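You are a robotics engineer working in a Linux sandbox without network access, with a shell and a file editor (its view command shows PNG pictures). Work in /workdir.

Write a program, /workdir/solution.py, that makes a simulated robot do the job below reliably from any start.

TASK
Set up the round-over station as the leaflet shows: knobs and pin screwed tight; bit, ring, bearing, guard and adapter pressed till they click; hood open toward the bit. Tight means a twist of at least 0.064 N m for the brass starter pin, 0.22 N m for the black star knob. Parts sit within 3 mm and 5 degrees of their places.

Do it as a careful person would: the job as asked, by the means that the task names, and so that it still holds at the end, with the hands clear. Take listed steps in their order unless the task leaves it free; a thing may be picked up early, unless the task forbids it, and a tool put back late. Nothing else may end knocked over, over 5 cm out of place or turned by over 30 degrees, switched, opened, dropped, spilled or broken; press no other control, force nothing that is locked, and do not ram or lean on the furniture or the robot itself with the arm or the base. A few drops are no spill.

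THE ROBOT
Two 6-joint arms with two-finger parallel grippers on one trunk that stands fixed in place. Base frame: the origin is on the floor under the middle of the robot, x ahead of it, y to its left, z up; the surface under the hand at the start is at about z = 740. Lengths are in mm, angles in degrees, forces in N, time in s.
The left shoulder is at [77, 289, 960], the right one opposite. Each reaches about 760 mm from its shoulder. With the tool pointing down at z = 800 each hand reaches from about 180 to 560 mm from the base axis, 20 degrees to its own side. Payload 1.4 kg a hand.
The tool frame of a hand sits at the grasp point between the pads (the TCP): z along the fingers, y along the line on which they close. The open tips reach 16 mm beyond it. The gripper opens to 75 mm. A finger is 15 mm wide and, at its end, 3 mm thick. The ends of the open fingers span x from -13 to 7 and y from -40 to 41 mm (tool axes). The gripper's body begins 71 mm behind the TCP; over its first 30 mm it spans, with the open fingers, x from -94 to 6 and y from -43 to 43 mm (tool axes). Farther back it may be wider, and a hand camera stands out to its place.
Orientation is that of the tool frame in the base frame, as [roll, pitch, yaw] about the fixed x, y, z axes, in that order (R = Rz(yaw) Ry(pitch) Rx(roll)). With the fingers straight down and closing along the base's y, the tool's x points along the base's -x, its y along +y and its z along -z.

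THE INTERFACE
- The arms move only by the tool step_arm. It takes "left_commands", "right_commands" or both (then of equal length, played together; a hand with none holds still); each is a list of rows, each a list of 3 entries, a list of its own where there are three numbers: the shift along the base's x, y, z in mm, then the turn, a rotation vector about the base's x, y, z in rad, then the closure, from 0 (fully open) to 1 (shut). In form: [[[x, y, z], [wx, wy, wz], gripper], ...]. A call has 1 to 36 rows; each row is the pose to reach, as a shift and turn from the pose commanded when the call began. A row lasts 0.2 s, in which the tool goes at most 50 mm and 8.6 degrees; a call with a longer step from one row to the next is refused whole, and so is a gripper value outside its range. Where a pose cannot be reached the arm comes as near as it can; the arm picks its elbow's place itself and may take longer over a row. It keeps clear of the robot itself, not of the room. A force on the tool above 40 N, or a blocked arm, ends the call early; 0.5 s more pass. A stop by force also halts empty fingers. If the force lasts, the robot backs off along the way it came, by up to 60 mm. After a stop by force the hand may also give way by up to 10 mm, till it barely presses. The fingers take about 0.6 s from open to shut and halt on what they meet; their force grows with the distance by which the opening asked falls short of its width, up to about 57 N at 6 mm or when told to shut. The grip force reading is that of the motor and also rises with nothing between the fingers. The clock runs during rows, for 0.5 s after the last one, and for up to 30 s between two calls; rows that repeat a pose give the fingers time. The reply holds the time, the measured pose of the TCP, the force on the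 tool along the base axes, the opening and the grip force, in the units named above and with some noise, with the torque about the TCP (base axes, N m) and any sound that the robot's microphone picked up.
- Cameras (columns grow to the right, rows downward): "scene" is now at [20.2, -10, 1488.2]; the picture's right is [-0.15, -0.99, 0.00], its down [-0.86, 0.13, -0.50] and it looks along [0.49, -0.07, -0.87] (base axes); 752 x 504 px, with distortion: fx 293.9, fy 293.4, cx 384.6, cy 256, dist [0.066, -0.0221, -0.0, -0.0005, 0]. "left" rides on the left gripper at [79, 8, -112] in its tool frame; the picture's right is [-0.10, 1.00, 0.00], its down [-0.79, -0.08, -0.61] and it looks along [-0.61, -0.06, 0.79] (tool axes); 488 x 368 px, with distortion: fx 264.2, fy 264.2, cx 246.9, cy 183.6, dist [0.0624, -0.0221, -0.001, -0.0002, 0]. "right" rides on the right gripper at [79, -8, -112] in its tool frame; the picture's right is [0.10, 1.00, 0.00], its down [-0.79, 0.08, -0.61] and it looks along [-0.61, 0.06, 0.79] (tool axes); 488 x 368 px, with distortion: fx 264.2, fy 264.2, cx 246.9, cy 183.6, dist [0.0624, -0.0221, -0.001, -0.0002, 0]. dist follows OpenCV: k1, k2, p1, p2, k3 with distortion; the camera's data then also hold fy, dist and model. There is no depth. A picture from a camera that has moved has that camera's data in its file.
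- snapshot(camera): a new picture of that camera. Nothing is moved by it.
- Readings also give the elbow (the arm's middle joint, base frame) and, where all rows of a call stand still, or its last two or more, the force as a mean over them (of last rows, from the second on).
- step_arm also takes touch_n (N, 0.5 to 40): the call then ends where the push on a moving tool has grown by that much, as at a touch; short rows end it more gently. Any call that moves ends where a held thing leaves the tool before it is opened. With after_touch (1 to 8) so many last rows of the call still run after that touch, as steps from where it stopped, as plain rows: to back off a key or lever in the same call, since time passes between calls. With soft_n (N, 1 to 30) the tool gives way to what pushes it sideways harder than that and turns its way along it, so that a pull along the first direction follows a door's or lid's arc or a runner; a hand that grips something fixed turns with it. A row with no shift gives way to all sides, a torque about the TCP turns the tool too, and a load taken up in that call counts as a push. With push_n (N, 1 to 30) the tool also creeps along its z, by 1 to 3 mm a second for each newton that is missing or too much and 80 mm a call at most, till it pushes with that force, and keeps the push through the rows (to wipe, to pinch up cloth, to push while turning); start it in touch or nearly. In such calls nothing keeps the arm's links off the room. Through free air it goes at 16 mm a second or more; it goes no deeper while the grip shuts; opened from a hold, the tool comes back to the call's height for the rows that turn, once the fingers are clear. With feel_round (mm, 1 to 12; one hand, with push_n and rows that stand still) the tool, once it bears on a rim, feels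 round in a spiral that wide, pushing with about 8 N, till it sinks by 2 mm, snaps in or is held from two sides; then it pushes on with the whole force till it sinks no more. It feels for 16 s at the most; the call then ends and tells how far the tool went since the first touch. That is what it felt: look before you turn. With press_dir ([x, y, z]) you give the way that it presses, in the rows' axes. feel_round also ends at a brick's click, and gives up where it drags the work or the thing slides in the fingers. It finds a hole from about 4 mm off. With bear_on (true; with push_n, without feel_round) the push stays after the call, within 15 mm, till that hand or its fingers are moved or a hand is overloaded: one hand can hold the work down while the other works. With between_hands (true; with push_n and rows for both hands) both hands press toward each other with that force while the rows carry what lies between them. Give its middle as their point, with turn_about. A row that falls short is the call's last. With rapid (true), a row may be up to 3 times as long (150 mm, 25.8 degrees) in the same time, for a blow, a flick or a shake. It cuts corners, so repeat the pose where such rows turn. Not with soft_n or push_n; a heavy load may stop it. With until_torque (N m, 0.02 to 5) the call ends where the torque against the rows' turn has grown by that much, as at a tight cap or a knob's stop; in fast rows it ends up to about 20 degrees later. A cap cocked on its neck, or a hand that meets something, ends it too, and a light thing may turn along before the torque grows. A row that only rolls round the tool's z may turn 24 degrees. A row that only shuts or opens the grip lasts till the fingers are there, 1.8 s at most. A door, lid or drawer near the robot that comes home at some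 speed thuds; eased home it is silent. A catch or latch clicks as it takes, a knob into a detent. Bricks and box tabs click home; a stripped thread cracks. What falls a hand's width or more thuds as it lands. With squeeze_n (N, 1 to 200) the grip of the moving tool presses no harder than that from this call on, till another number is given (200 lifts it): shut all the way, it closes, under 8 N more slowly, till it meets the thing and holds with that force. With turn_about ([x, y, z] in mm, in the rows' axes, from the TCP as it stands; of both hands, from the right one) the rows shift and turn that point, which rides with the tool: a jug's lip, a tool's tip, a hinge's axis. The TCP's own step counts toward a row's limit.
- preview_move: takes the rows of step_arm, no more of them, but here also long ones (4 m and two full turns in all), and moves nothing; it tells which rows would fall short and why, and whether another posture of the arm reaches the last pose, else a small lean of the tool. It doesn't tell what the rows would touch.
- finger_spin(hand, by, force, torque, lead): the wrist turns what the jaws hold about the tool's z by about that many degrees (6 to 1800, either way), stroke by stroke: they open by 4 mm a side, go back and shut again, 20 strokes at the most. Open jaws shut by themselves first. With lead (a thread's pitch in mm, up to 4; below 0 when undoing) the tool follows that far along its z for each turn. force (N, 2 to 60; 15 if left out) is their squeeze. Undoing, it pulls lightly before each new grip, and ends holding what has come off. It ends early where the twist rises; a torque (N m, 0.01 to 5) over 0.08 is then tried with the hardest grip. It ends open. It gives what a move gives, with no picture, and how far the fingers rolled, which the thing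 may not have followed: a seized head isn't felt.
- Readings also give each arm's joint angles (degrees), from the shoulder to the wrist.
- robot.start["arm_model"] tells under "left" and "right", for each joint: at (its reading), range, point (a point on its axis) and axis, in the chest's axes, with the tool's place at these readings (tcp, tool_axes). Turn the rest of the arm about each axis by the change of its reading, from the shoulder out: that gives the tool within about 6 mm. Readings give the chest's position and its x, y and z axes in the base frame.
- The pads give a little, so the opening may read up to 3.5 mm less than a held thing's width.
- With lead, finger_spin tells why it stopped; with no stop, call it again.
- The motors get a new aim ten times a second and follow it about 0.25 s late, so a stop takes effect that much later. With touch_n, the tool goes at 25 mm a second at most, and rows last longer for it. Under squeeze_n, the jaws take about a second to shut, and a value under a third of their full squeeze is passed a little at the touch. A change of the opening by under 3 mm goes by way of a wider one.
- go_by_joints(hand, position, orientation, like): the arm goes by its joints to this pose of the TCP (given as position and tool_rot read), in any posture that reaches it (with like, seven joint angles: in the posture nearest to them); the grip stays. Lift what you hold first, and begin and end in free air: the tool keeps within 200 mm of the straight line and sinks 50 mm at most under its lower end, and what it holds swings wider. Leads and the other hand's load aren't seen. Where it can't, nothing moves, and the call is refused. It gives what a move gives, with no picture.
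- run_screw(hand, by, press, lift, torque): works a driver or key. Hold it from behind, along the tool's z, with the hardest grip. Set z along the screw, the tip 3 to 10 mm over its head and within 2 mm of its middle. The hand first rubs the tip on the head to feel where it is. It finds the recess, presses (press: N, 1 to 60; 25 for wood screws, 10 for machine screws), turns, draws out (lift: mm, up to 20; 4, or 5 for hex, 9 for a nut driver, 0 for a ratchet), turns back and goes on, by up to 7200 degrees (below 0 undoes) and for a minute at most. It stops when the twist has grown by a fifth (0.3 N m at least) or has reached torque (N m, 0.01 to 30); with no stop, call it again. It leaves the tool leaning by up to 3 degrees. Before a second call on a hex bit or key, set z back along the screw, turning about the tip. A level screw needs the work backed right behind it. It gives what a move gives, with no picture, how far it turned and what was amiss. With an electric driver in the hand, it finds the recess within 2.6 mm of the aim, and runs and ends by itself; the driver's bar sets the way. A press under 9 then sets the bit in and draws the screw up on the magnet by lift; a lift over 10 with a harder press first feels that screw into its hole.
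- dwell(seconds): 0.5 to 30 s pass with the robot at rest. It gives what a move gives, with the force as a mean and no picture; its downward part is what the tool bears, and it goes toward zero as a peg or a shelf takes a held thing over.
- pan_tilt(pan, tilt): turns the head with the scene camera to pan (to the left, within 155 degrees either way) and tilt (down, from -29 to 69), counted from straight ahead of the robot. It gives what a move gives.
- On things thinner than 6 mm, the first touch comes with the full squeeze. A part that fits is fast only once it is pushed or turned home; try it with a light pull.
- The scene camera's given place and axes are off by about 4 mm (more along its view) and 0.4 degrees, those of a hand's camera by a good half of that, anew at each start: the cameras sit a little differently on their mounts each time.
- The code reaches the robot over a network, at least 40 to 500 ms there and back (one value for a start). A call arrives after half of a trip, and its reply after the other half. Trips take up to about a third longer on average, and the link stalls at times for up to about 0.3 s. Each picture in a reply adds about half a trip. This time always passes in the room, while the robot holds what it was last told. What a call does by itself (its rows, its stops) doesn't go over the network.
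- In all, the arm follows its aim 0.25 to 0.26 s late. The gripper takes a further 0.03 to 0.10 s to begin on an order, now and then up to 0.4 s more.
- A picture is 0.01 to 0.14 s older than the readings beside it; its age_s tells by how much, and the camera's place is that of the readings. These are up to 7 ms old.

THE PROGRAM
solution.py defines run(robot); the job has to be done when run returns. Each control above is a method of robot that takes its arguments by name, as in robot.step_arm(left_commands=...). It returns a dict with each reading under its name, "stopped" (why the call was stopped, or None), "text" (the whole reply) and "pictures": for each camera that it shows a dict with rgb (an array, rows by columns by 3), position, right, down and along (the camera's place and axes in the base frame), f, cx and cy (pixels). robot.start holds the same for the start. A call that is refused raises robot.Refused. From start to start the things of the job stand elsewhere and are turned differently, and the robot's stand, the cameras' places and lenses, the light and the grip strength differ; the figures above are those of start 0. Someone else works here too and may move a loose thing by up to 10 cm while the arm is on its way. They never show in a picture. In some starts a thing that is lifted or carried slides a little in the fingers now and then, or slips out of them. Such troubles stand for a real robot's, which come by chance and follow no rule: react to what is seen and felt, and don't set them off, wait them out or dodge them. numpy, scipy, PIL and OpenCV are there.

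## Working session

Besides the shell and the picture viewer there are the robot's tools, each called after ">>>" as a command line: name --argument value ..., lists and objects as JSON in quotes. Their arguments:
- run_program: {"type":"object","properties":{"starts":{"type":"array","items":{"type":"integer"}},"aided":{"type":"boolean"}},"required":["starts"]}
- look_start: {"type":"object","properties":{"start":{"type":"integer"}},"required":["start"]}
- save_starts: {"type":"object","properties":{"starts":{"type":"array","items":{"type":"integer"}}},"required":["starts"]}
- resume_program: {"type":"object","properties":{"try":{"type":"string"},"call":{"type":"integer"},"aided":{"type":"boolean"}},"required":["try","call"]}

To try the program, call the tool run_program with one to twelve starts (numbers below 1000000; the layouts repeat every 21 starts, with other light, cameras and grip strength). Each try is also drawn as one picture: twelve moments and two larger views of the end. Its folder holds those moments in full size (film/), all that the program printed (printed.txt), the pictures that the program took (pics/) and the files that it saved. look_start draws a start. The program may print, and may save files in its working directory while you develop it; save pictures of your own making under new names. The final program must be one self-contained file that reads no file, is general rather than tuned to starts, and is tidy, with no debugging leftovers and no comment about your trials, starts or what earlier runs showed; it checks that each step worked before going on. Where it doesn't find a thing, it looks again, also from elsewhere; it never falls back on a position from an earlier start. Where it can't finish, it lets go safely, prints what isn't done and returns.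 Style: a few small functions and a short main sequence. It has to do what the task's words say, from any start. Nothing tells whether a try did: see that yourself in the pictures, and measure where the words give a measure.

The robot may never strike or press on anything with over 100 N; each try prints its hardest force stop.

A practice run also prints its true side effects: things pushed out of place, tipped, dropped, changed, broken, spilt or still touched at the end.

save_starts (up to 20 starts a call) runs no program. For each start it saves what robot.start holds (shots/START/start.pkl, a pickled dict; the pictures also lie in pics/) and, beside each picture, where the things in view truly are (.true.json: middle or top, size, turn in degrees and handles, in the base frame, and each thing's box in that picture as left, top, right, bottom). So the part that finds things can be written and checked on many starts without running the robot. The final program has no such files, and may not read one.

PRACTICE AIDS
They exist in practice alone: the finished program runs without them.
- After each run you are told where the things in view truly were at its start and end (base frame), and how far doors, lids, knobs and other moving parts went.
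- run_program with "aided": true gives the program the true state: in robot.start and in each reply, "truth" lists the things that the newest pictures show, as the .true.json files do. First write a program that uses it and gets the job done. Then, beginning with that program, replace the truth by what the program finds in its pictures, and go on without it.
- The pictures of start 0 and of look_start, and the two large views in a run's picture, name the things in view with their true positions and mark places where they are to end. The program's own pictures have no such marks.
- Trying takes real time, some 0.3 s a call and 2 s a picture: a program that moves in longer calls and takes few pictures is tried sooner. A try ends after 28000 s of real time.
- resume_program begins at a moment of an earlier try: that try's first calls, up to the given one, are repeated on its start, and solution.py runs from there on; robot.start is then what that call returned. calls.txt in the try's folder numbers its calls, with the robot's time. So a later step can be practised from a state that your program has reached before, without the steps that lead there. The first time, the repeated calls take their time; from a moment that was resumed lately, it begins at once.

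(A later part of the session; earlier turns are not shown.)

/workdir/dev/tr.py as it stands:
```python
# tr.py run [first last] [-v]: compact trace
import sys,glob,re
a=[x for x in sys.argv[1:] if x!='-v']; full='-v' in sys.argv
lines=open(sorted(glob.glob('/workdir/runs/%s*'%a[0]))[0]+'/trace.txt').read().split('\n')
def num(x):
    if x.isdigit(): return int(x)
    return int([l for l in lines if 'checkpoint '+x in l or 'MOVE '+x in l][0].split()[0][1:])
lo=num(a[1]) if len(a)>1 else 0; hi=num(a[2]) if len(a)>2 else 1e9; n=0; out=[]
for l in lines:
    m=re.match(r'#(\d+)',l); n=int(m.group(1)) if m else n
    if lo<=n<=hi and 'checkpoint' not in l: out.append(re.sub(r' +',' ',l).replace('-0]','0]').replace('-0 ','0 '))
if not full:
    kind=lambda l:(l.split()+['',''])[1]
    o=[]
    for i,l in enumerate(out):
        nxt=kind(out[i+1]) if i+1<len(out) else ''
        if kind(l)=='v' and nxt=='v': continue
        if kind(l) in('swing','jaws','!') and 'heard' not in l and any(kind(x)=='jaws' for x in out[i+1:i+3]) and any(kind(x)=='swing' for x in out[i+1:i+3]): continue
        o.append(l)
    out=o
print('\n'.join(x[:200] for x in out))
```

```bash
cd /workdir/runs; for d in 023_* 025_*; do echo $d $(stat -c '%w' $d | cut -c12-19) $(stat -c '%y' $d/trace.txt | cut -c12-19) $(tail -1 $d/trace.txt); done; cd ../dev; python3 tr.py 025_start138 39 280
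```

```text
023_start108 01:18:31 01:40:29 #309 END cpu 300
023_start109 01:18:27 01:49:21 #643 END cpu 177
023_start111 01:18:26 02:00:56 #832 END cpu 316
023_start113 01:18:57 02:02:52 #840 END cpu 346
023_start114 01:19:31 01:51:37 #654 END cpu 172
023_start115 01:19:41 01:33:36 #249 END cpu 138
023_start116 01:19:36 01:56:30 #683 END cpu 251
023_start119 01:18:59 02:29:17 #1528 END cpu 443
023_start120 01:18:54 01:51:51 #658 END cpu 199
023_start122 01:18:52 02:13:14 #1116 END cpu 492
023_start123 01:19:39 02:14:39 #1037 END cpu 490
023_start124 01:18:28 01:58:15 #772 END cpu 233
025_start126 03:38:21 04:00:57 #676 END cpu 124
025_start127 03:38:21 04:00:14 #673 END cpu 131
025_start128 03:38:18 04:07:03 #827 END cpu 191
025_start138 03:38:21 04:28:42 #1458 END cpu 392
#39 look plate 0.80 bit 0.79 (488.1 15.6 747.4 y-24.8 t0.7) <490 20 771 y-24 t0>
#39 MOVE ring left (540.2 336.2 785.6 y-3.8 t19.9) > plate True (483.7 18.5 793.2 y-36.7 t20.0)
#41 look plate 0.94 holder 0.50 ring 0.60 (540.3 335.6 765.9 y-3.5 t0.1) <542 342 769 y-3 t0> <420 260 767 y-3 t0>
#42 v [-0.1 -1.5 22.2|-0.1 -0.2 -0.0] [0 0 1]
#43 look plate 0.78 holder 0.53 ring 0.66 (540.4 335.6 765.8 y-3.5 t0.1) <542 342 769 y-3 t0> <420 260 767 y-3 t0>
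#44 v [-0.1 -1.5 11.6|-0.6 0.1 -0.2] [-5 1 14]
#44 PRINT Trouble: the fingers met something beside the ring.
#44 withdraw
#45 jaws 74.5 [-4 2 14]
#46 MOVE ring left (536.0 337.9 785.6 y-27.4 t19.9) > plate True (479.4 16.9 793.2 y-12.7 t20.0)
#48 look plate 0.83 holder 0.53 ring 0.62 (538.8 340.0 765.3 y-3.5 t0.2) <540 346 769 y-4 t0> <420 260 767 y-3 t0>
#50 v [-2.0 0.6 23.7|-0.0 0.4 -0.0] [0 0 1]
#51 look plate 0.85 holder 0.58 ring 0.57 (538.8 339.7 765.2 y-3.5 t0.3) <540 346 769 y-4 t0> <420 260 767 y-3 t0>
#56 v [0.9 -0.4 -0.4|-0.1 -0.1 -0.0] [-2 0 0]
#57 jaws 54.6 [-1 0 0]
#59 look plate 0.79 ring 0.67 (538.7 339.7 801.4 y-3.4 t0.5) <540 347 804 y-4 t0> <420 260 767 y-3 t0>
#59 insert
#61 look plate 0.81 ring 0.84 (483.1 16.0 814.9 y10.7 t0.5) <488 20 819 y10 t1> <420 260 767 y-3 t0>
#62 v [-1.7 0.5 16.5|-0.2 0.4 -0.4] [0 0 1]
#63 look plate 0.76 ring 0.62 (482.7 16.4 789.9 y11.0 t0.5) <488 20 794 y11 t0> <420 260 767 y-3 t0>
#67 v [0.8 1.6 4.6|0.4 -0.1 0.3] [-1 0 9]
#68 look plate 0.84 ring 0.69 (484.0 16.5 778.8 y11.4 t0.5) <489 20 782 y11 t1> <420 260 767 y-3 t0>
#71 look plate 0.80 ring 0.67 (484.5 16.1 785.4 y11.4 t0.4) <490 20 789 y11 t1> <420 260 767 y-3 t0>
#80 v [0.2 -0.5 3.4|-0.1 0.1 -0.1] [0 1 9]
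#81 look plate 0.86 ring 0.75 (484.7 14.7 779.1 y11.4 t0.2) <490 19 783 y11 t0> <420 260 767 y-3 t0>
#84 look plate 0.83 ring 0.64 (482.5 16.4 787.3 y11.4 t0.2) <487 20 791 y11 t0> <420 260 767 y-3 t0>
#91 v [0.6 -0.4 2.9|-0.2 0.0 0.0] [0 1 12]
#92 look plate 0.86 ring 0.73 (485.0 14.7 779.0 y11.3 t0.5) <490 19 783 y11 t0> <420 260 767 y-3 t0>
#95 v [-1.7 1.5 15.9|0.1 0.3 0.1] [0 0 0]
#96 look plate 0.83 ring 0.71 (481.5 17.3 787.3 y11.3 t0.3) <486 21 791 y11 t1> <420 260 767 y-3 t0>
#101 v [0.7 -0.1 4.0|-0.1 -0.2 -0.0] [0 0 8]
#102 look plate 0.67 ring 0.71 (487.5 14.8 775.7 y11.4 t1.9) <489 20 783 y11 t0> <420 260 767 y-3 t0>
#107 v [0.5 0.3 15.2|0.1 -0.3 0.0] [-2 1 0]
#108 look plate 0.78 ring 0.64 (483.9 16.1 789.1 y11.3 t0.2) <487 20 795 y11 t2> <420 260 767 y-3 t0>
#114 v [0.2 -0.1 2.9|-0.1 0.1 0.0] [-2 1 13]
#115 look plate 0.81 ring 0.78 (483.4 15.4 778.0 y11.3 t0.5) <486 20 784 y11 t1> <420 260 767 y-3 t0>
#115 let_go
#117 jaws 64.8 [-1 1 1]
#119 jaws 42.6 [2 -1 -1]
#121 v [-2.8 0.1 7.7|0.4 1.0 -0.1] [-2 1 8]
#121 press
#122 push 8 (476.5 17.5 804.5 y-12.8 t19.0) [-2 1 9] <0.05 0.04 0.01>
#123 push 12 (476.9 17.6 804.0 y-12.8 t19.0) [-2 1 12] <0.01 0.04 -0.01>
#124 push 15 (476.7 17.7 803.0 y-12.8 t19.1) [-3 2 15] <0.06 0.06 0.03>
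#124 leave
#126 look plate 0.69 ring 0.64 (481.0 16.3 779.2 y11.3 t4.6) <487 20 783 y11 t0> <420 260 767 y-3 t0>
#126 PRINT Trouble: the ring does not sit fast in its place.
#126 withdraw
#127 jaws 70.7 [0 0 0]
#128 MOVE ring left (475.2 22.9 798.2 y-48.7 t34.6) > plate True (477.4 19.1 793.0 y-24.7 t30.0)
#130 look plate 0.80 ring 0.66 (481.9 15.5 778.9 y11.4 t4.9) <487 20 783 y11 t0> <420 260 767 y-3 t0>
#132 v [3.3 -1.5 23.7|-0.2 -0.9 -0.0] [-2 1 0]
#133 look plate 0.75 ring 0.74 (483.1 14.0 779.0 y11.3 t0.8) <487 20 783 y11 t0> <420 260 767 y-3 t0>
#135 v [-0.2 0.1 0.2|-1.0 -0.3 -0.1] [-2 1 0]
#136 jaws 53.9 [-1 0 1]
#138 look plate 0.70 ring 0.85 (481.6 15.3 813.4 y11.3 t0.4) <487 21 817 y9 t1> <420 260 767 y-3 t0>
#138 insert
#140 look plate 0.86 ring 0.82 (481.9 16.3 811.6 y34.7 t0.7) <487 21 815 y32 t1> <420 260 767 y-3 t0>
#142 v [-1.0 0.2 14.8|0.1 0.0 0.1] [0 0 1]
#143 look plate 0.77 ring 0.61 (483.8 15.9 788.6 y35.4 t0.1) <488 21 792 y33 t0> <420 260 767 y-3 t0>
#148 v [1.2 0.9 3.0|0.0 -0.0 0.3] [-3 2 7]
#149 look plate 0.76 ring 0.75 (484.8 15.1 777.3 y35.5 t0.1) <489 20 781 y33 t0> <420 260 767 y-3 t0>
#149 let_go
#151 jaws 64.1 [0 0 1]
#153 jaws 43.0 [1 -1 -1]
#157 v [-1.1 -0.2 3.9|0.1 0.2 0.0] [-1 1 0]
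#157 press
#158 ! heard snap
#158 push 8 (476.7 18.6 797.7 y-24.6 t29.7) [-3 1 8] <0.02 -0.02 0.00>
#158 leave
#160 look plate 0.87 ring 0.74 (483.7 15.8 774.5 y35.5 t0.9) <490 20 776 y34 t0> <420 260 767 y-3 t0>
#160 MOVE bearing left (413.5 254.7 780.8 y-3.4 t14.9) > bit True (481.0 17.1 804.2 y-24.8 t14.9)
#162 look plate 0.84 holder 0.69 bearing 0.71 (418.0 255.5 763.3 y-3.5 t0.1) <420 260 767 y-3 t0>
#163 v [1.4 0.2 22.4|0.2 -0.2 0.4] [0 0 1]
#164 look plate 0.87 holder 0.72 bearing 0.75 (418.3 255.7 763.4 y-3.6 t0.1) <420 260 767 y-3 t0>
#167 v [-0.2 0.6 -0.2|0.2 0.0 0.0] [-1 0 1]
#168 jaws 17.6 [0 0 1]
#170 look plate 0.85 bearing 0.75 (418.4 255.9 798.8 y-3.7 t1.0) <419 260 802 y-3 t0>
#170 insert
#172 look plate 0.76 bearing 0.66 (495.4 11.4 823.0 y-25.1 t1.5) <491 22 836 y-24 t1>
#175 v [-0.4 0.6 19.3|0.4 0.1 0.0] [1 0 0]
#176 look plate 0.80 bearing 0.65 (485.3 15.8 805.7 y-24.8 t0.7) <481 26 818 y-24 t3>
#186 v [-1.9 1.2 3.3|0.2 0.5 0.0] [0 0 0]
#187 look plate 0.73 bearing 0.56 (483.6 15.5 790.5 y-24.8 t1.7) <478 25 802 y-24 t2>
#187 press
#188 push 8 (469.9 24.0 802.2 y-24.5 t17.0) [-1 1 7] <0.03 0.00 0.00>
#189 push 12 (470.4 23.8 801.6 y-24.5 t17.1) [-2 1 12] <0.01 -0.01 0.03>
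#190 push 15 (470.0 23.1 800.8 y-24.6 t17.1) [-3 2 15] <0.03 -0.09 0.01>
#190 let_go
#191 jaws 27.6 [-1 0 8]
#191 leave
#193 look plate 0.79 bearing 0.59 (475.2 19.5 781.2 y-24.9 t4.1) <477 26 788 y-24 t31>
#193 PRINT Trouble: the bearing does not sit fast in its place.
#193 withdraw
#194 jaws 37.7 [2 -2 0]
#195 MOVE bearing left (469.0 20.9 798.5 y-12.8 t24.1) > bit True (480.5 14.9 804.2 y-0.8 t20.0)
#197 look plate 0.84 bearing 0.54 (475.0 19.6 781.4 y-24.9 t4.2) <477 26 788 y-24 t31>
#199 v [0.1 -0.7 23.2|-0.5 -0.1 -0.1] [0 0 0]
#200 look plate 0.85 bearing 0.61 (475.9 21.0 781.5 y-24.9 t4.6) <477 26 788 y-24 t31>
#202 v [-0.0 -0.1 0.3|-0.2 0.0 0.1] [0 0 1]
#203 jaws 18.4 [-1 0 2]
#205 look plate 0.81 bearing 0.70 (479.0 19.5 815.4 y-25.7 t23.8) <477 25 822 y-27 t32>
#205 insert
#206 ! left hand ou row 14 (row 14: joint 4 at its end (1 is at the shoulder); short by 9.0 mm and 0.0 degrees)
#206 PRINT Trouble: the left hand stopped on its way: out of reach.
#206 withdraw
#206 insert
#207 ! left hand ou row 10 (row 10: joint 4 at its end (1 is at the shoulder); short by 6.0 mm and 0.0 degrees)
#208 look plate 0.76 bearing 0.61 (469.7 19.1 827.0 y-23.7 t4.3) <470 24 835 y-24 t15>
#208 put_down
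#232 v [0.5 -1.6 -5.5|-0.6 -0.0 -0.2] [-1 3 14]
#233 ! stopped stopped in row 3 (left hand): the force on the tool changed by as much
#234 jaws 34.9 [0 0 0]
#235 locate
#239 look plate 0.88 holder 0.78
#239 search bearing True (271.4 -51.6 739.8 y0.0 t0.0) <275 -50 744 y-116 t0> 78/0.96/0.60/270,-53,y-53,t16 75/0.94/0.60/270,-49,y-4,t18 74/0.94/0.61/271,-52,y31,t7
#241 look plate 0.92 holder nan
#241 search bearing True (271.4 -50.9 739.8 y-180.0 t0.0) <275 -50 744 y-116 t0> 82/0.98/0.61/270,-50,y84,t2 78/0.96/0.61/270,-50,y-140,t4 77/0.94/0.61/271,-50,y-179,t0
#241 MOVE bearing left (271.0 -46.9 757.4 y-84.0 t15.0) > bit True (484.8 19.5 804.1 y-60.7 t15.0)
#245 look plate 0.88 bearing 0.67 (271.6 -51.1 739.8 y-180.0 t0.0) <275 -50 744 y-116 t0>
#246 v [-0.2 -0.4 21.1|0.1 -0.1 -0.1] [0 0 1]
#247 look plate 0.68 bearing 0.63 (271.6 -51.1 739.8 y-180.0 t0.0) <275 -50 744 y-116 t0>
#249 v [0.4 -0.1 0.7|-0.1 -0.2 0.1] [0 0 1]
#250 jaws 17.1 [0 0 4]
#252 look plate 0.95 bearing 0.59 (269.8 -51.5 774.1 y179.9 t1.0) <274 -50 778 y-116 t0>
#252 insert
#254 look plate 0.80 bearing 0.61 (488.6 12.8 830.4 y-156.2 t0.4) <491 18 835 y-92 t2>
#257 v [0.6 -0.5 17.1|-0.1 -0.1 0.3] [0 0 -1]
#258 look plate 0.74 bearing 0.59 (487.3 15.7 802.5 y-156.5 t0.3) <490 21 807 y-93 t1>
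#269 v [-0.0 -0.8 2.7|-0.4 0.1 -0.1] [0 0 1]
#270 look plate 0.79 bearing 0.57 (487.4 14.6 790.0 y-156.8 t0.2) <490 20 795 y-93 t2>
#270 press
#271 ! heard snap
#271 push 8 (485.6 19.1 803.1 y-60.3 t16.9) [-1 0 8] <0.10 -0.04 -0.03>
#271 let_go
#272 jaws 26.7 [-1 0 1]
#272 leave
#274 look plate 0.79 bearing 0.70 (487.3 15.7 786.7 y-156.7 t3.6) <490 20 791 y-93 t0>
#274 MOVE pin left (416.5 302.7 788.4 y20.6 t20.0) > plate True (432.9 -44.6 810.0 y-48.5 t20.1)
#276 look plate 0.98 holder 0.66 pin 0.81 (421.1 304.7 758.1 y-3.4 t0.0) <422 308 769 y-3 t0>
#277 v [0.2 0.3 22.2|-0.1 -0.2 0.2] [0 0 1]
#278 look plate 0.98 holder 0.66 pin 0.80 (421.0 304.8 758.1 y-3.4 t0.0) <422 308 769 y-3 t0>
#280 v [0.3 0.2 1.5|0.0 0.0 0.1] [0 0 1]
```

```bash
cd /workdir/dev; cat ov.py; python3 ov.py 025_start138 "41,43,170,172,176,187" 2 1.6
```

```text
# ov.py run n1,n2,.. [cols scale crop] : overlays
from lib import *
L=load(sys.argv[1]); N={l['n']:l for l in L}
if len(sys.argv)<3:
    for l in L:
        if 'shares' in l: print(l['n'],l['kw']['camera'][0],' '.join('%s:%.2f'%(''.join(x[:3] for x in k.split()),v) for k,v in l['shares'].items() if v==v))
    sys.exit()
ns=eval('[%s]'%sys.argv[2]); cols=int(sys.argv[3]) if len(sys.argv)>3 else 3; sc=float(sys.argv[4]) if len(sys.argv)>4 else 1.3; crop=eval(sys.argv[5]) if len(sys.argv)>5 else None
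ims=[]
for n in ns:
    l=N[abs(n)]; cam=l['kw']['camera']; pic=picture_of(l)
    if 'world' in l and n>0: w=World(); vars(w).update(l['world']); im=overlay(w,pic,sc,gamma=.8)
    else: im=cv2.resize((255*(pic.rgb/255)**.8).astype(np.uint8),None,fx=sc,fy=sc,interpolation=cv2.INTER_CUBIC)
    if crop: im=im[int(crop[0]*sc):int(crop[1]*sc),int(crop[2]*sc):int(crop[3]*sc)]
    ims.append(im[::-1,::-1].copy() if cam!='scene' else im)
mont(ims,cols,labels=ns)
```

View /tmp/m.png

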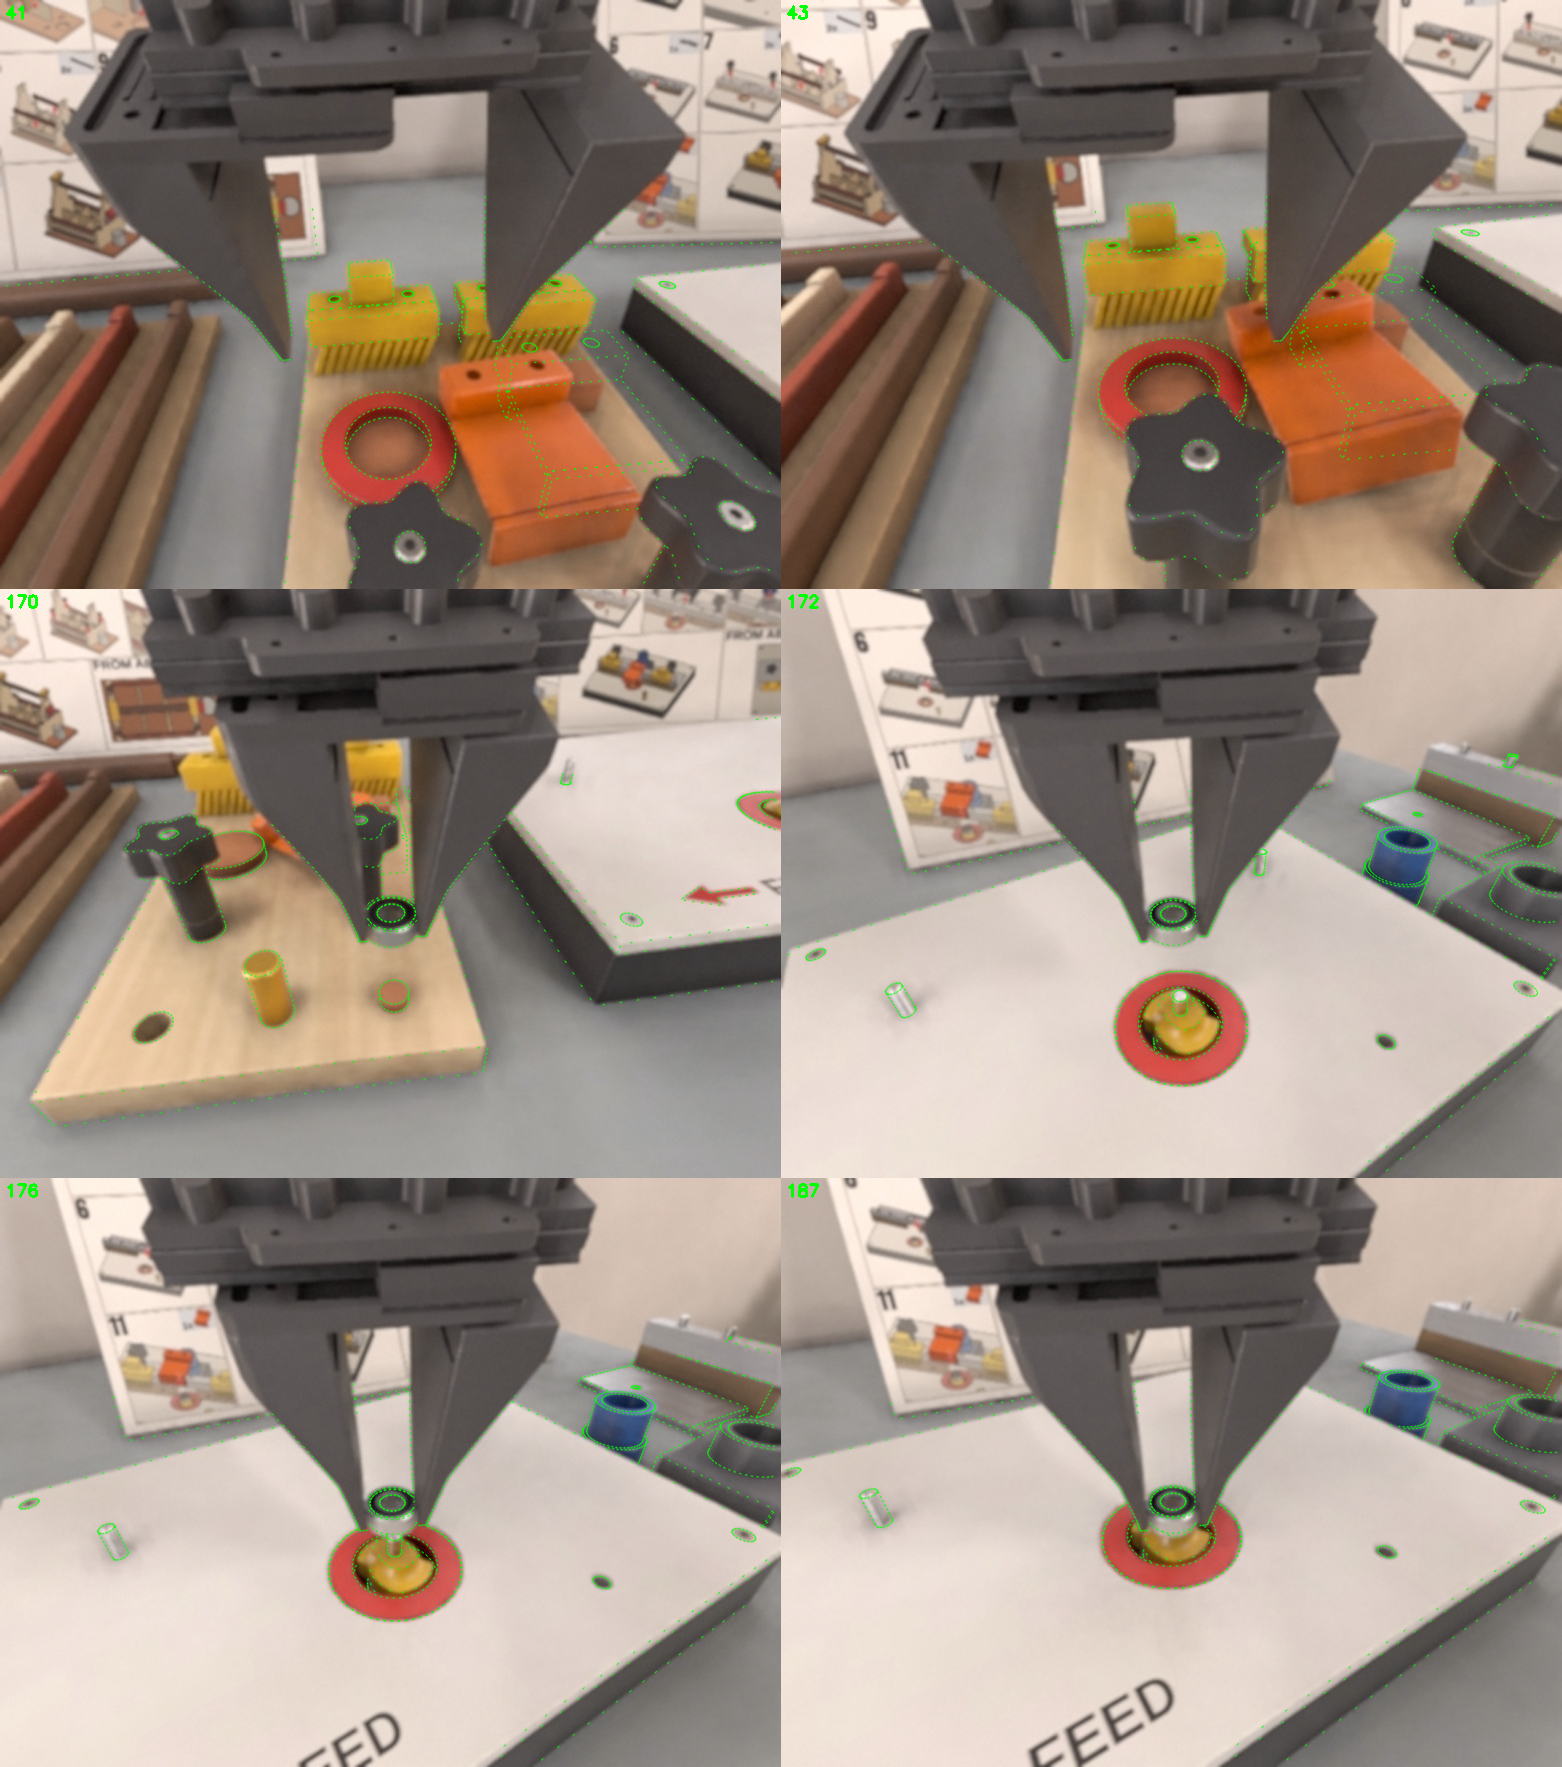

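```bash
cd /workdir/dev; python3 tr.py 025_start138 730 1000 | cut -c1-150
```

```text
#730 look plate 0.83 right knob 0.86 (556.7 -80.3 785.5 y131.4 t1.0) <558 120 814 y-42 t0> <558 -80 814 y-175 t0>
#732 look plate 0.85 hood 0.58 (456.1 -186.6 740.1 y-6.3 t0.4) <459 -186 767 y2 t0>
#732 wall (456.1 -186.6 740.1 y-6.3 t0.4) -0.42
#732 MOVE hood right (449.3 -188.0 794.9 y8.5 t35.1) > fence True (538.6 16.6 834.8 y14.8 t35.0)
#734 look plate 0.89 hood 0.56 (456.1 -186.6 740.2 y-5.3 t0.4) <459 -186 767 y2 t0>
#736 v [-0.3 -0.3 21.7|0.1 -0.2 0.0] [0 0 1]
#737 look plate 0.81 hood 0.51 (456.2 -186.7 740.2 y-5.2 t0.3) <459 -186 767 y2 t0>
#739 v [-0.6 -0.1 -0.6|-0.1 0.2 0.1] [-1 0 1]
#740 jaws 30.6 [-1 0 0]
#742 look plate 0.88 hood 0.83 (455.7 -187.5 776.2 y1.9 t0.9) <459 -187 803 y2 t0>
#742 insert
#744 look plate 0.84 hood 0.88 (553.6 16.4 812.3 y1.1 t0.6) <557 18 840 y1 t0>
#746 v [-2.4 -2.3 13.8|-0.3 0.7 0.1] [-1 0 0]
#747 look plate 0.80 hood 0.85 (556.2 16.7 793.6 y-0.1 t0.7) <559 18 821 y0 t0>
#757 v [0.7 0.5 -0.2|0.0 -0.2 -0.1] [0 0 7]
#758 look plate 0.83 hood 0.76 (543.6 18.3 780.4 y-0.4 t3.0) <548 20 808 y0 t1>
#758 let_go
#760 jaws 40.4 [-1 -1 0]
#760 leave
#762 look plate 0.87 hood 0.92 (545.2 18.4 780.1 y-0.4 t0.3) <547 20 807 y0 t0>
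#762 MOVE adapter right (521.3 -183.6 784.8 y12.0 t35.0) > hood True (539.6 14.6 859.8 y35.8 t35.0)
#764 look plate 0.89 adapter 0.85 (527.8 -183.4 739.9 y0.3 t0.0) <531 -182 762 y5 t0>
#765 v [0.6 1.0 23.4|0.2 0.1 -0.7] [0 0 1]
#766 look plate 0.92 adapter 0.88 (528.0 -183.4 740.0 y0.4 t0.0) <531 -182 762 y5 t0>
#769 v [0.3 -0.5 -0.5|0.2 -0.1 0.2] [0 0 0]
#770 jaws 33.4 [-1 0 0]
#772 look plate 0.88 adapter 0.86 (529.0 -183.0 777.2 y0.4 t0.8) <532 -182 800 y4 t0>
#772 insert
#774 look plate 0.90 adapter 0.92 (546.7 18.4 873.0 y22.7 t0.7) <548 19 896 y27 t1>
#775 v [-1.3 -2.6 28.8|-0.1 0.5 -0.3] [0 0 1]
#776 look plate 0.84 adapter 0.84 (543.4 16.2 844.0 y23.4 t0.5) <546 18 867 y27 t0>
#784 v [-0.3 0.5 5.0|0.1 -0.2 0.2] [-1 -1 8]
#785 look plate 0.81 adapter 0.78 (544.8 18.7 820.3 y23.9 t0.2) <547 20 843 y28 t1>
#785 press
#786 push 8 (539.4 14.4 862.7 y36.5 t36.1) [-2 -2 8] <-0.10 0.12 0.03>
#787 ! heard snap
#787 push 12 (539.3 14.8 858.4 y36.5 t36.2) [-4 -3 12] <-0.11 0.24 0.03>
#787 let_go
#788 jaws 43.4 [-2 -1 0]
#788 leave
#790 look plate 0.87 adapter 0.85 (545.2 18.4 816.2 y23.9 t0.4) <547 20 839 y28 t1>
#790 MOVE right featherboard left (605.1 255.6 815.3 y-3.3 t40.0) > fence True (499.8 -73.4 859.3 y-0.2 t40.1)
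#794 look plate 0.74 holder 0.64 right featherboard 0.74 (612.7 255.0 785.9 y-3.3 t0.1) <614 339 786 y-3 t0> <609 257 786 y-3 t0>
#796 v [1.2 -0.7 21.4|0.0 -0.5 0.1] [0 0 1]
#797 look plate 0.72 holder 0.55 right featherboard 0.65 (612.8 255.0 785.9 y-3.3 t0.0) <614 339 786 y-3 t0> <609 257 786 y-3 t0>
#799 v [0.0 0.0 0.6|-0.0 -0.2 0.1] [0 0 1]
#800 jaws 23.0 [-2 0 0]
#802 look plate 0.68 right featherboard 0.72 (614.2 255.2 819.4 y-2.8 t0.8) <614 339 786 y-3 t0> <610 257 819 y-3 t0>
#802 insert
#805 look plate 0.70 right featherboard 0.56 (499.9 -73.2 874.4 y-0.9 t1.0) <614 339 786 y-3 t0> <497 -72 874 y-1 t1>
#807 v [-0.2 0.9 16.6|-0.0 -0.3 0.1] [1 -2 0]
#808 look plate 0.72 right featherboard 0.55 (503.0 -73.4 846.4 y-0.3 t0.3) <614 339 786 y-3 t0> <500 -72 847 y0 t1>
#814 v [0.7 1.0 5.3|0.1 -0.4 0.4] [-1 0 8]
#815 look plate 0.67 right featherboard 0.54 (509.0 -73.2 835.5 y0.1 t1.1) <614 339 786 y-3 t0> <505 -72 837 y0 t2>
#818 look plate 0.67 right featherboard 0.55 (507.0 -73.5 848.3 y0.3 t0.5) <614 339 786 y-3 t0> <503 -72 848 y0 t1>
#826 v [0.9 0.3 5.4|-0.2 -0.3 0.1] [-2 0 6]
#827 look plate 0.65 right featherboard 0.57 (509.0 -73.6 835.7 y-0.2 t1.1) <614 339 786 y-3 t0> <504 -73 837 y0 t2>
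#832 v [0.5 -0.6 19.6|-0.2 -0.2 0.1] [0 1 0]
#833 look plate 0.73 right featherboard 0.55 (503.8 -73.5 849.9 y-0.1 t0.3) <614 339 786 y-3 t0> <501 -72 850 y0 t1>
#846 v [1.7 1.7 4.3|0.3 -0.3 0.4] [-4 1 10]
#847 look plate 0.73 right featherboard 0.55 (508.0 -74.0 836.3 y0.1 t1.1) <614 339 786 y-3 t0> <505 -72 837 y0 t2>
#850 look plate 0.74 right featherboard 0.56 (504.3 -71.2 846.1 y-0.0 t0.5) <614 339 786 y-3 t0> <501 -70 846 y0 t1>
#859 v [0.9 1.0 4.1|0.0 -0.6 0.2] [-3 1 11]
#860 look plate 0.74 right featherboard 0.55 (507.7 -74.1 836.5 y-0.1 t1.3) <614 339 786 y-3 t0> <505 -72 837 y0 t2>
#863 v [-0.4 1.1 18.3|0.1 0.1 0.5] [2 -2 0]
#864 look plate 0.72 right featherboard 0.55 (502.2 -72.2 845.8 y0.0 t0.3) <614 339 786 y-3 t0> <499 -70 846 y0 t1>
#871 v [1.0 1.2 4.4|-0.1 -0.5 0.2] [-3 0 8]
#872 look plate 0.72 right featherboard 0.55 (507.8 -73.8 836.5 y-0.1 t1.2) <614 339 786 y-3 t0> <505 -72 837 y0 t2>
#875 v [-2.0 2.5 17.7|0.7 0.4 0.3] [2 -2 0]
#876 look plate 0.74 right featherboard 0.57 (501.8 -69.2 845.7 y0.0 t0.9) <614 339 786 y-3 t0> <499 -68 846 y0 t1>
#886 v [1.3 1.1 4.8|-0.1 -0.5 0.1] [-2 0 10]
#887 look plate 0.73 right featherboard 0.55 (507.7 -74.1 836.7 y-0.2 t1.2) <614 339 786 y-3 t0> <505 -72 837 y0 t2>
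#890 v [-1.7 1.2 17.6|0.3 0.3 -0.0] [2 -2 0]
#891 look plate 0.74 right featherboard 0.57 (502.2 -70.6 845.7 y-0.3 t0.6) <614 339 786 y-3 t0> <499 -69 846 y0 t1>
#902 v [1.6 1.3 3.9|0.4 -0.6 0.5] [-2 0 11]
#903 look plate 0.73 right featherboard 0.58 (508.0 -74.0 835.9 y0.2 t1.1) <614 339 786 y-3 t0> <505 -72 836 y0 t2>
#906 look plate 0.76 right featherboard 0.57 (503.8 -71.9 845.7 y-0.1 t0.8) <614 339 786 y-3 t0> <501 -70 846 y0 t1>
#915 v [1.2 0.9 3.8|0.3 -0.6 0.4] [-4 2 8]
#916 look plate 0.73 right featherboard 0.56 (507.9 -74.2 836.5 y0.1 t1.2) <614 339 786 y-3 t0> <505 -72 837 y0 t2>
#919 v [-1.3 1.2 18.6|0.3 0.7 0.2] [1 -3 0]
#920 look plate 0.74 right featherboard 0.55 (501.2 -72.2 845.8 y-0.2 t0.7) <614 339 786 y-3 t0> <498 -70 846 y0 t1>
#929 v [0.6 -0.3 3.8|-0.4 -0.5 0.3] [-2 -1 9]
#930 look plate 0.73 right featherboard 0.55 (508.0 -74.0 835.6 y0.1 t1.2) <614 339 786 y-3 t0> <505 -72 836 y0 t2>
#933 v [-2.0 1.1 16.9|0.2 0.4 0.2] [2 -2 0]
#934 look plate 0.73 right featherboard 0.59 (502.3 -69.7 845.3 y-0.0 t0.6) <614 339 786 y-3 t0> <499 -68 846 y0 t1>
#940 v [1.8 -0.5 6.9|0.1 -0.6 0.3] [-2 -1 8]
#941 look plate 0.72 right featherboard 0.52 (507.8 -76.6 838.5 y-0.1 t1.2) <614 339 786 y-3 t0> <504 -75 839 y0 t2>
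#944 look plate 0.72 right featherboard 0.55 (501.2 -74.1 847.1 y-0.5 t0.5) <614 339 786 y-3 t0> <498 -72 847 y-1 t1>
#952 v [0.5 0.1 3.5|-0.6 -0.4 0.3] [-3 0 10]
#953 look plate 0.72 right featherboard 0.69 (508.2 -73.9 835.6 y-0.5 t4.0) <614 339 786 y-3 t0> <505 -72 836 y0 t2>
#957 v [-0.6 -0.8 17.4|-0.5 -0.7 -0.0] [-2 3 0]
#958 look plate 0.72 right featherboard 0.69 (502.4 -74.2 847.0 y-0.4 t1.1) <614 339 786 y-3 t0> <499 -72 847 y0 t1>
#967 v [1.6 -0.0 -0.9|-0.2 -0.6 0.1] [-2 0 9]
#968 look plate 0.71 right featherboard 0.65 (508.7 -73.7 829.5 y-0.3 t1.0) <614 339 786 y-3 t0> <505 -72 830 y0 t1>
#968 let_go
#970 jaws 32.7 [-2 2 0]
#970 leave
#972 look plate 0.71 right featherboard 0.77 (507.2 -73.9 830.5 y0.4 t0.7) <614 339 786 y-3 t0> <505 -72 830 y0 t0>
#972 MOVE left featherboard left (611.8 337.2 816.1 y-3.3 t24.9) > fence True (502.2 110.5 860.1 y-0.3 t25.1)
#974 look plate 1.00 holder 0.53 left featherboard 0.80 (617.5 336.9 785.9 y-3.3 t0.1) <614 339 786 y-3 t0> <505 -72 830 y0 t0>
#975 v [-1.3 1.5 22.5|-0.1 0.2 0.1] [0 0 1]
#976 look plate nan holder 0.45 left featherboard 0.74 (617.5 336.9 785.9 y-3.3 t0.1) <614 339 786 y-3 t0> <505 -72 830 y0 t0>
#978 v [0.1 -0.0 -0.5|-0.2 -0.0 -0.0] [0 0 1]
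#979 jaws 23.0 [-2 0 1]
#981 look plate 0.00 left featherboard 0.67 (618.8 337.7 819.0 y-3.5 t1.5) <614 341 818 y-3 t1> <505 -72 830 y0 t0>
#981 insert
#983 look plate 0.77 left featherboard 0.71 (501.9 111.5 876.7 y-0.4 t1.2) <498 113 877 y0 t1> <505 -72 830 y0 t0>
#985 v [0.3 -1.2 19.3|-0.3 -0.2 0.1] [0 1 0]
#986 look plate 0.76 left featherboard 0.73 (504.7 109.4 849.9 y0.0 t0.4) <501 111 850 y0 t2> <505 -72 830 y0 t0>
#990 v [-0.3 0.2 6.8|0.1 0.0 0.2] [0 0 8]
#991 look plate 0.67 left featherboard 0.72 (508.3 109.9 836.7 y-0.1 t0.5) <504 111 837 y0 t3> <505 -72 830 y0 t0>
#994 look plate 0.73 left featherboard 0.70 (507.7 109.7 847.9 y-0.0 t0.4) <504 111 848 y0 t2> <505 -72 830 y0 t0>
#1000 v [-0.7 0.7 5.8|-0.1 -0.4 0.2] [-2 0 9]
```

```bash
cd /workdir/dev; cat ins.py; python3 ins.py 023 featherboard,guard,ring,bearing; python3 ins.py 025 featherboard,guard,ring,bearing,bit,pin,knob,hood,adapter,fence
```

```text
# per insertion: last v line before a look, with est and true z
import re,glob,sys,collections
D=collections.defaultdict(list)
for run in sorted(glob.glob('/workdir/runs/%s*'%sys.argv[1])):
    L=open(run+'/trace.txt').read().split('\n'); name=None; mode=''; k=0
    for i,l in enumerate(L):
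        m=re.search(r'MOVE (.*?) (left|right) \(.*> (\w+) (True|False)',l)
        if m: name=m.group(1) if m.group(4)=='True' else None; mode=''; out=[]
        w=l.split()
        if len(w)==2: 
            if mode=='insert' and name: D[name.split()[-1]].append(run[-3:]+':'+' '.join(out)+('' if w[1]!='withdraw' else ' X')); out=[]
            if w[1]=='withdraw': name=None
            mode=w[1]
        if mode=='insert' and name and ' look ' in l and ' v ' in L[i-1]:
            v=re.findall(r'-?[\d.]+',L[i-1].split(' v ')[1]); 
            if float(v[2])<SEATS_ENTRY if 0 else float(v[2])<{'bit':25,'fence':18,'adapter':21}.get(name,12):
                e=re.search(name+r' [\d.nan]+ \(\S+ \S+ (\S+)',l); t=re.findall(r'<(\d+) (-?\d+) (\d+) y\S+ t(\d+)',l)
                t=[x for x in t if len(t)==1 or (int(x[1])>-50)==name.startswith('left') and int(x[1])<125][:1]
                out.append('%s/%s/%sN'%(e.group(1)[1:],t[0][2][1:] if t else '?',v[-1]))
for k in sys.argv[2].split(','): print(k,' | '.join(D[k]))
featherboard 109:29.6/30/7N | 109:29.6/30/6N | 111:30.3/31/6N | 111:36.6/37/6N 38.6/39/10N 30.6/30/8N | 113:37.8/39/7N 38.8/39/8N 29.0/30/9N | 113:29.1/30/9N | 114:30.2/30/7N | 114:37.8/39/6N 28.8/30/6N | 116:36.0/37/6N 29.3/30/7N | 116:37.7/38/7N 37.3/38/9N 35.8/37/7N 37.0/38/8N 29.3/30/7N | 119:36.0/37/8N 36.2/37/7N 38.9/39/7N 36.1/36/9N 35.4/37/9N 37.9/38/10N 28.6/30/9N 28.9/30/9N 37.0/39/8N 37.2/39/9N 28.3/30/10N 38.5/39/10N X | 119:35.6/35/9N 36.6/37/7N 30.3/30/10N | 119:36.0/37/12N 36.6/37/6N 36.4/37/9N 36.4/37/9N 36.4/37/14N 36.6/37/12N 37.6/37/10N 36.5/37/11N 35.8/36/9N 36.5/37/11N 36.1/37/10N 36.4/37/10N X | 119:29.2/30/12N | 120:30.2/30/13N | 120:38.4/39/7N 36.2/37/6N 30.5/31/8N | 122:28.6/30/10N | 122:28.5/30/7N | 123:29.3/30/5N | 123:36.4/37/9N 30.6/31/12N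 | 124:39.2/39/6N 39.3/39/6N 39.2/39/7N 39.1/39/7N 38.9/39/9N 39.2/39/9N 30.6/30/13N | 124:29.1/31/7N
guard 109:33.7/33/0N | 111:38.1/37/10N 33.9/33/1N | 113:33.7/33/0N | 114:33.3/32/0N | 116:33.0/31/0N | 119:33.1/31/0N | 120:33.0/32/0N | 122:33.7/32/0N | 123:38.7/37/5N 34.2/33/0N | 124:33.2/32/1N
ring 108:79.1/?/6N 79.2/?/8N 78.8/?/7N 77.8/?/7N | 109:76.6/?/8N | 111:76.3/80/9N | 113:77.7/?/6N | 114:77.4/?/8N | 115:77.3/?/7N | 116:77.5/?/5N | 119:75.3/?/12N | 120:77.9/81/6N | 122:76.6/81/11N 76.8/81/7N | 123:77.2/?/6N | 124:76.2/?/10N
bearing 108:89.7/93/0N | 109:89.1/92/-0N | 111:90.1/93/1N | 113:87.4/92/-0N | 114:89.7/94/-1N | 115:89.2/94/0N | 116:89.7/92/1N | 119:89.4/92/1N | 120:94.6/00/9N 89.4/94/1N | 122:90.6/95/0N | 123:89.3/94/-0N | 124:89.2/93/0N
featherboard 126:39.2/39/5N 39.2/39/8N 39.4/40/8N 39.3/40/8N 30.0/30/8N | 126:28.1/30/10N | 127:29.4/30/8N | 127:38.0/39/5N 28.8/30/9N | 128:35.2/35/5N 30.2/30/6N | 128:34.4/35/8N | 138:35.5/37/8N 35.7/37/6N 36.3/37/10N 36.5/37/11N 36.5/37/8N 36.7/37/10N 35.9/36/11N 36.5/37/8N 35.6/36/9N 38.5/39/8N 35.6/36/10N 29.5/30/9N | 138:36.7/37/8N 36.8/37/9N 36.8/37/9N 36.4/37/10N 36.7/37/10N 36.1/37/8N 36.6/37/11N 36.4/37/8N 36.8/37/8N 36.7/37/15N 36.6/37/12N 36.5/37/11N X | 138:29.2/30/11N
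guard 126:32.8/32/-0N | 127:32.4/32/1N | 128:33.5/32/0N | 138:34.0/36/0N
ring 126:77.4/?/10N | 127:76.2/80/6N | 128:78.2/82/9N | 138:78.8/?/9N 79.1/?/9N 79.0/?/12N 75.7/?/8N 78.0/?/13N | 138:77.3/?/7N
bearing 126:90.4/94/1N | 127:90.1/95/0N | 128:91.0/95/5N | 138:90.5/02/0N | 138: X | 138:90.0/95/1N
bit 126:49.6/75/0N | 127:49.1/74/0N | 128: X | 128:51.3/94/7N 63.5/94/8N X | 128:47.7/73/-1N | 138:48.0/74/-1N
pin 126:85.4/97/7N | 127:86.7/99/8N | 128:86.6/97/7N | 138:87.1/99/6N 85.4/97/8N
knob 126:91.6/20/12N | 126:91.3/20/14N | 127:91.3/20/9N 96.2/24/7N 91.9/20/9N | 127:94.4/24/7N 89.7/20/10N | 128:91.7/20/8N | 128:91.7/20/8N | 138:91.0/20/6N | 138:91.7/20/8N
hood 126:86.5/14/5N 80.6/08/8N | 127:80.3/08/7N | 128:80.7/08/7N | 138:80.4/08/7N
adapter 126:21.4/44/5N | 127:19.1/43/8N | 128:20.8/44/7N | 138:20.3/43/8N
fence 126:80.5/09/6N | 127:78.1/10/9N | 128:78.8/10/9N | 138:81.0/10/5N
```

```bash
cd /workdir/dev; python3 ov.py 025_start138 "-808,808,-847,847,-968,968" 2 3.2 "(60,260,130,380)"
```

```text
(no output)
```

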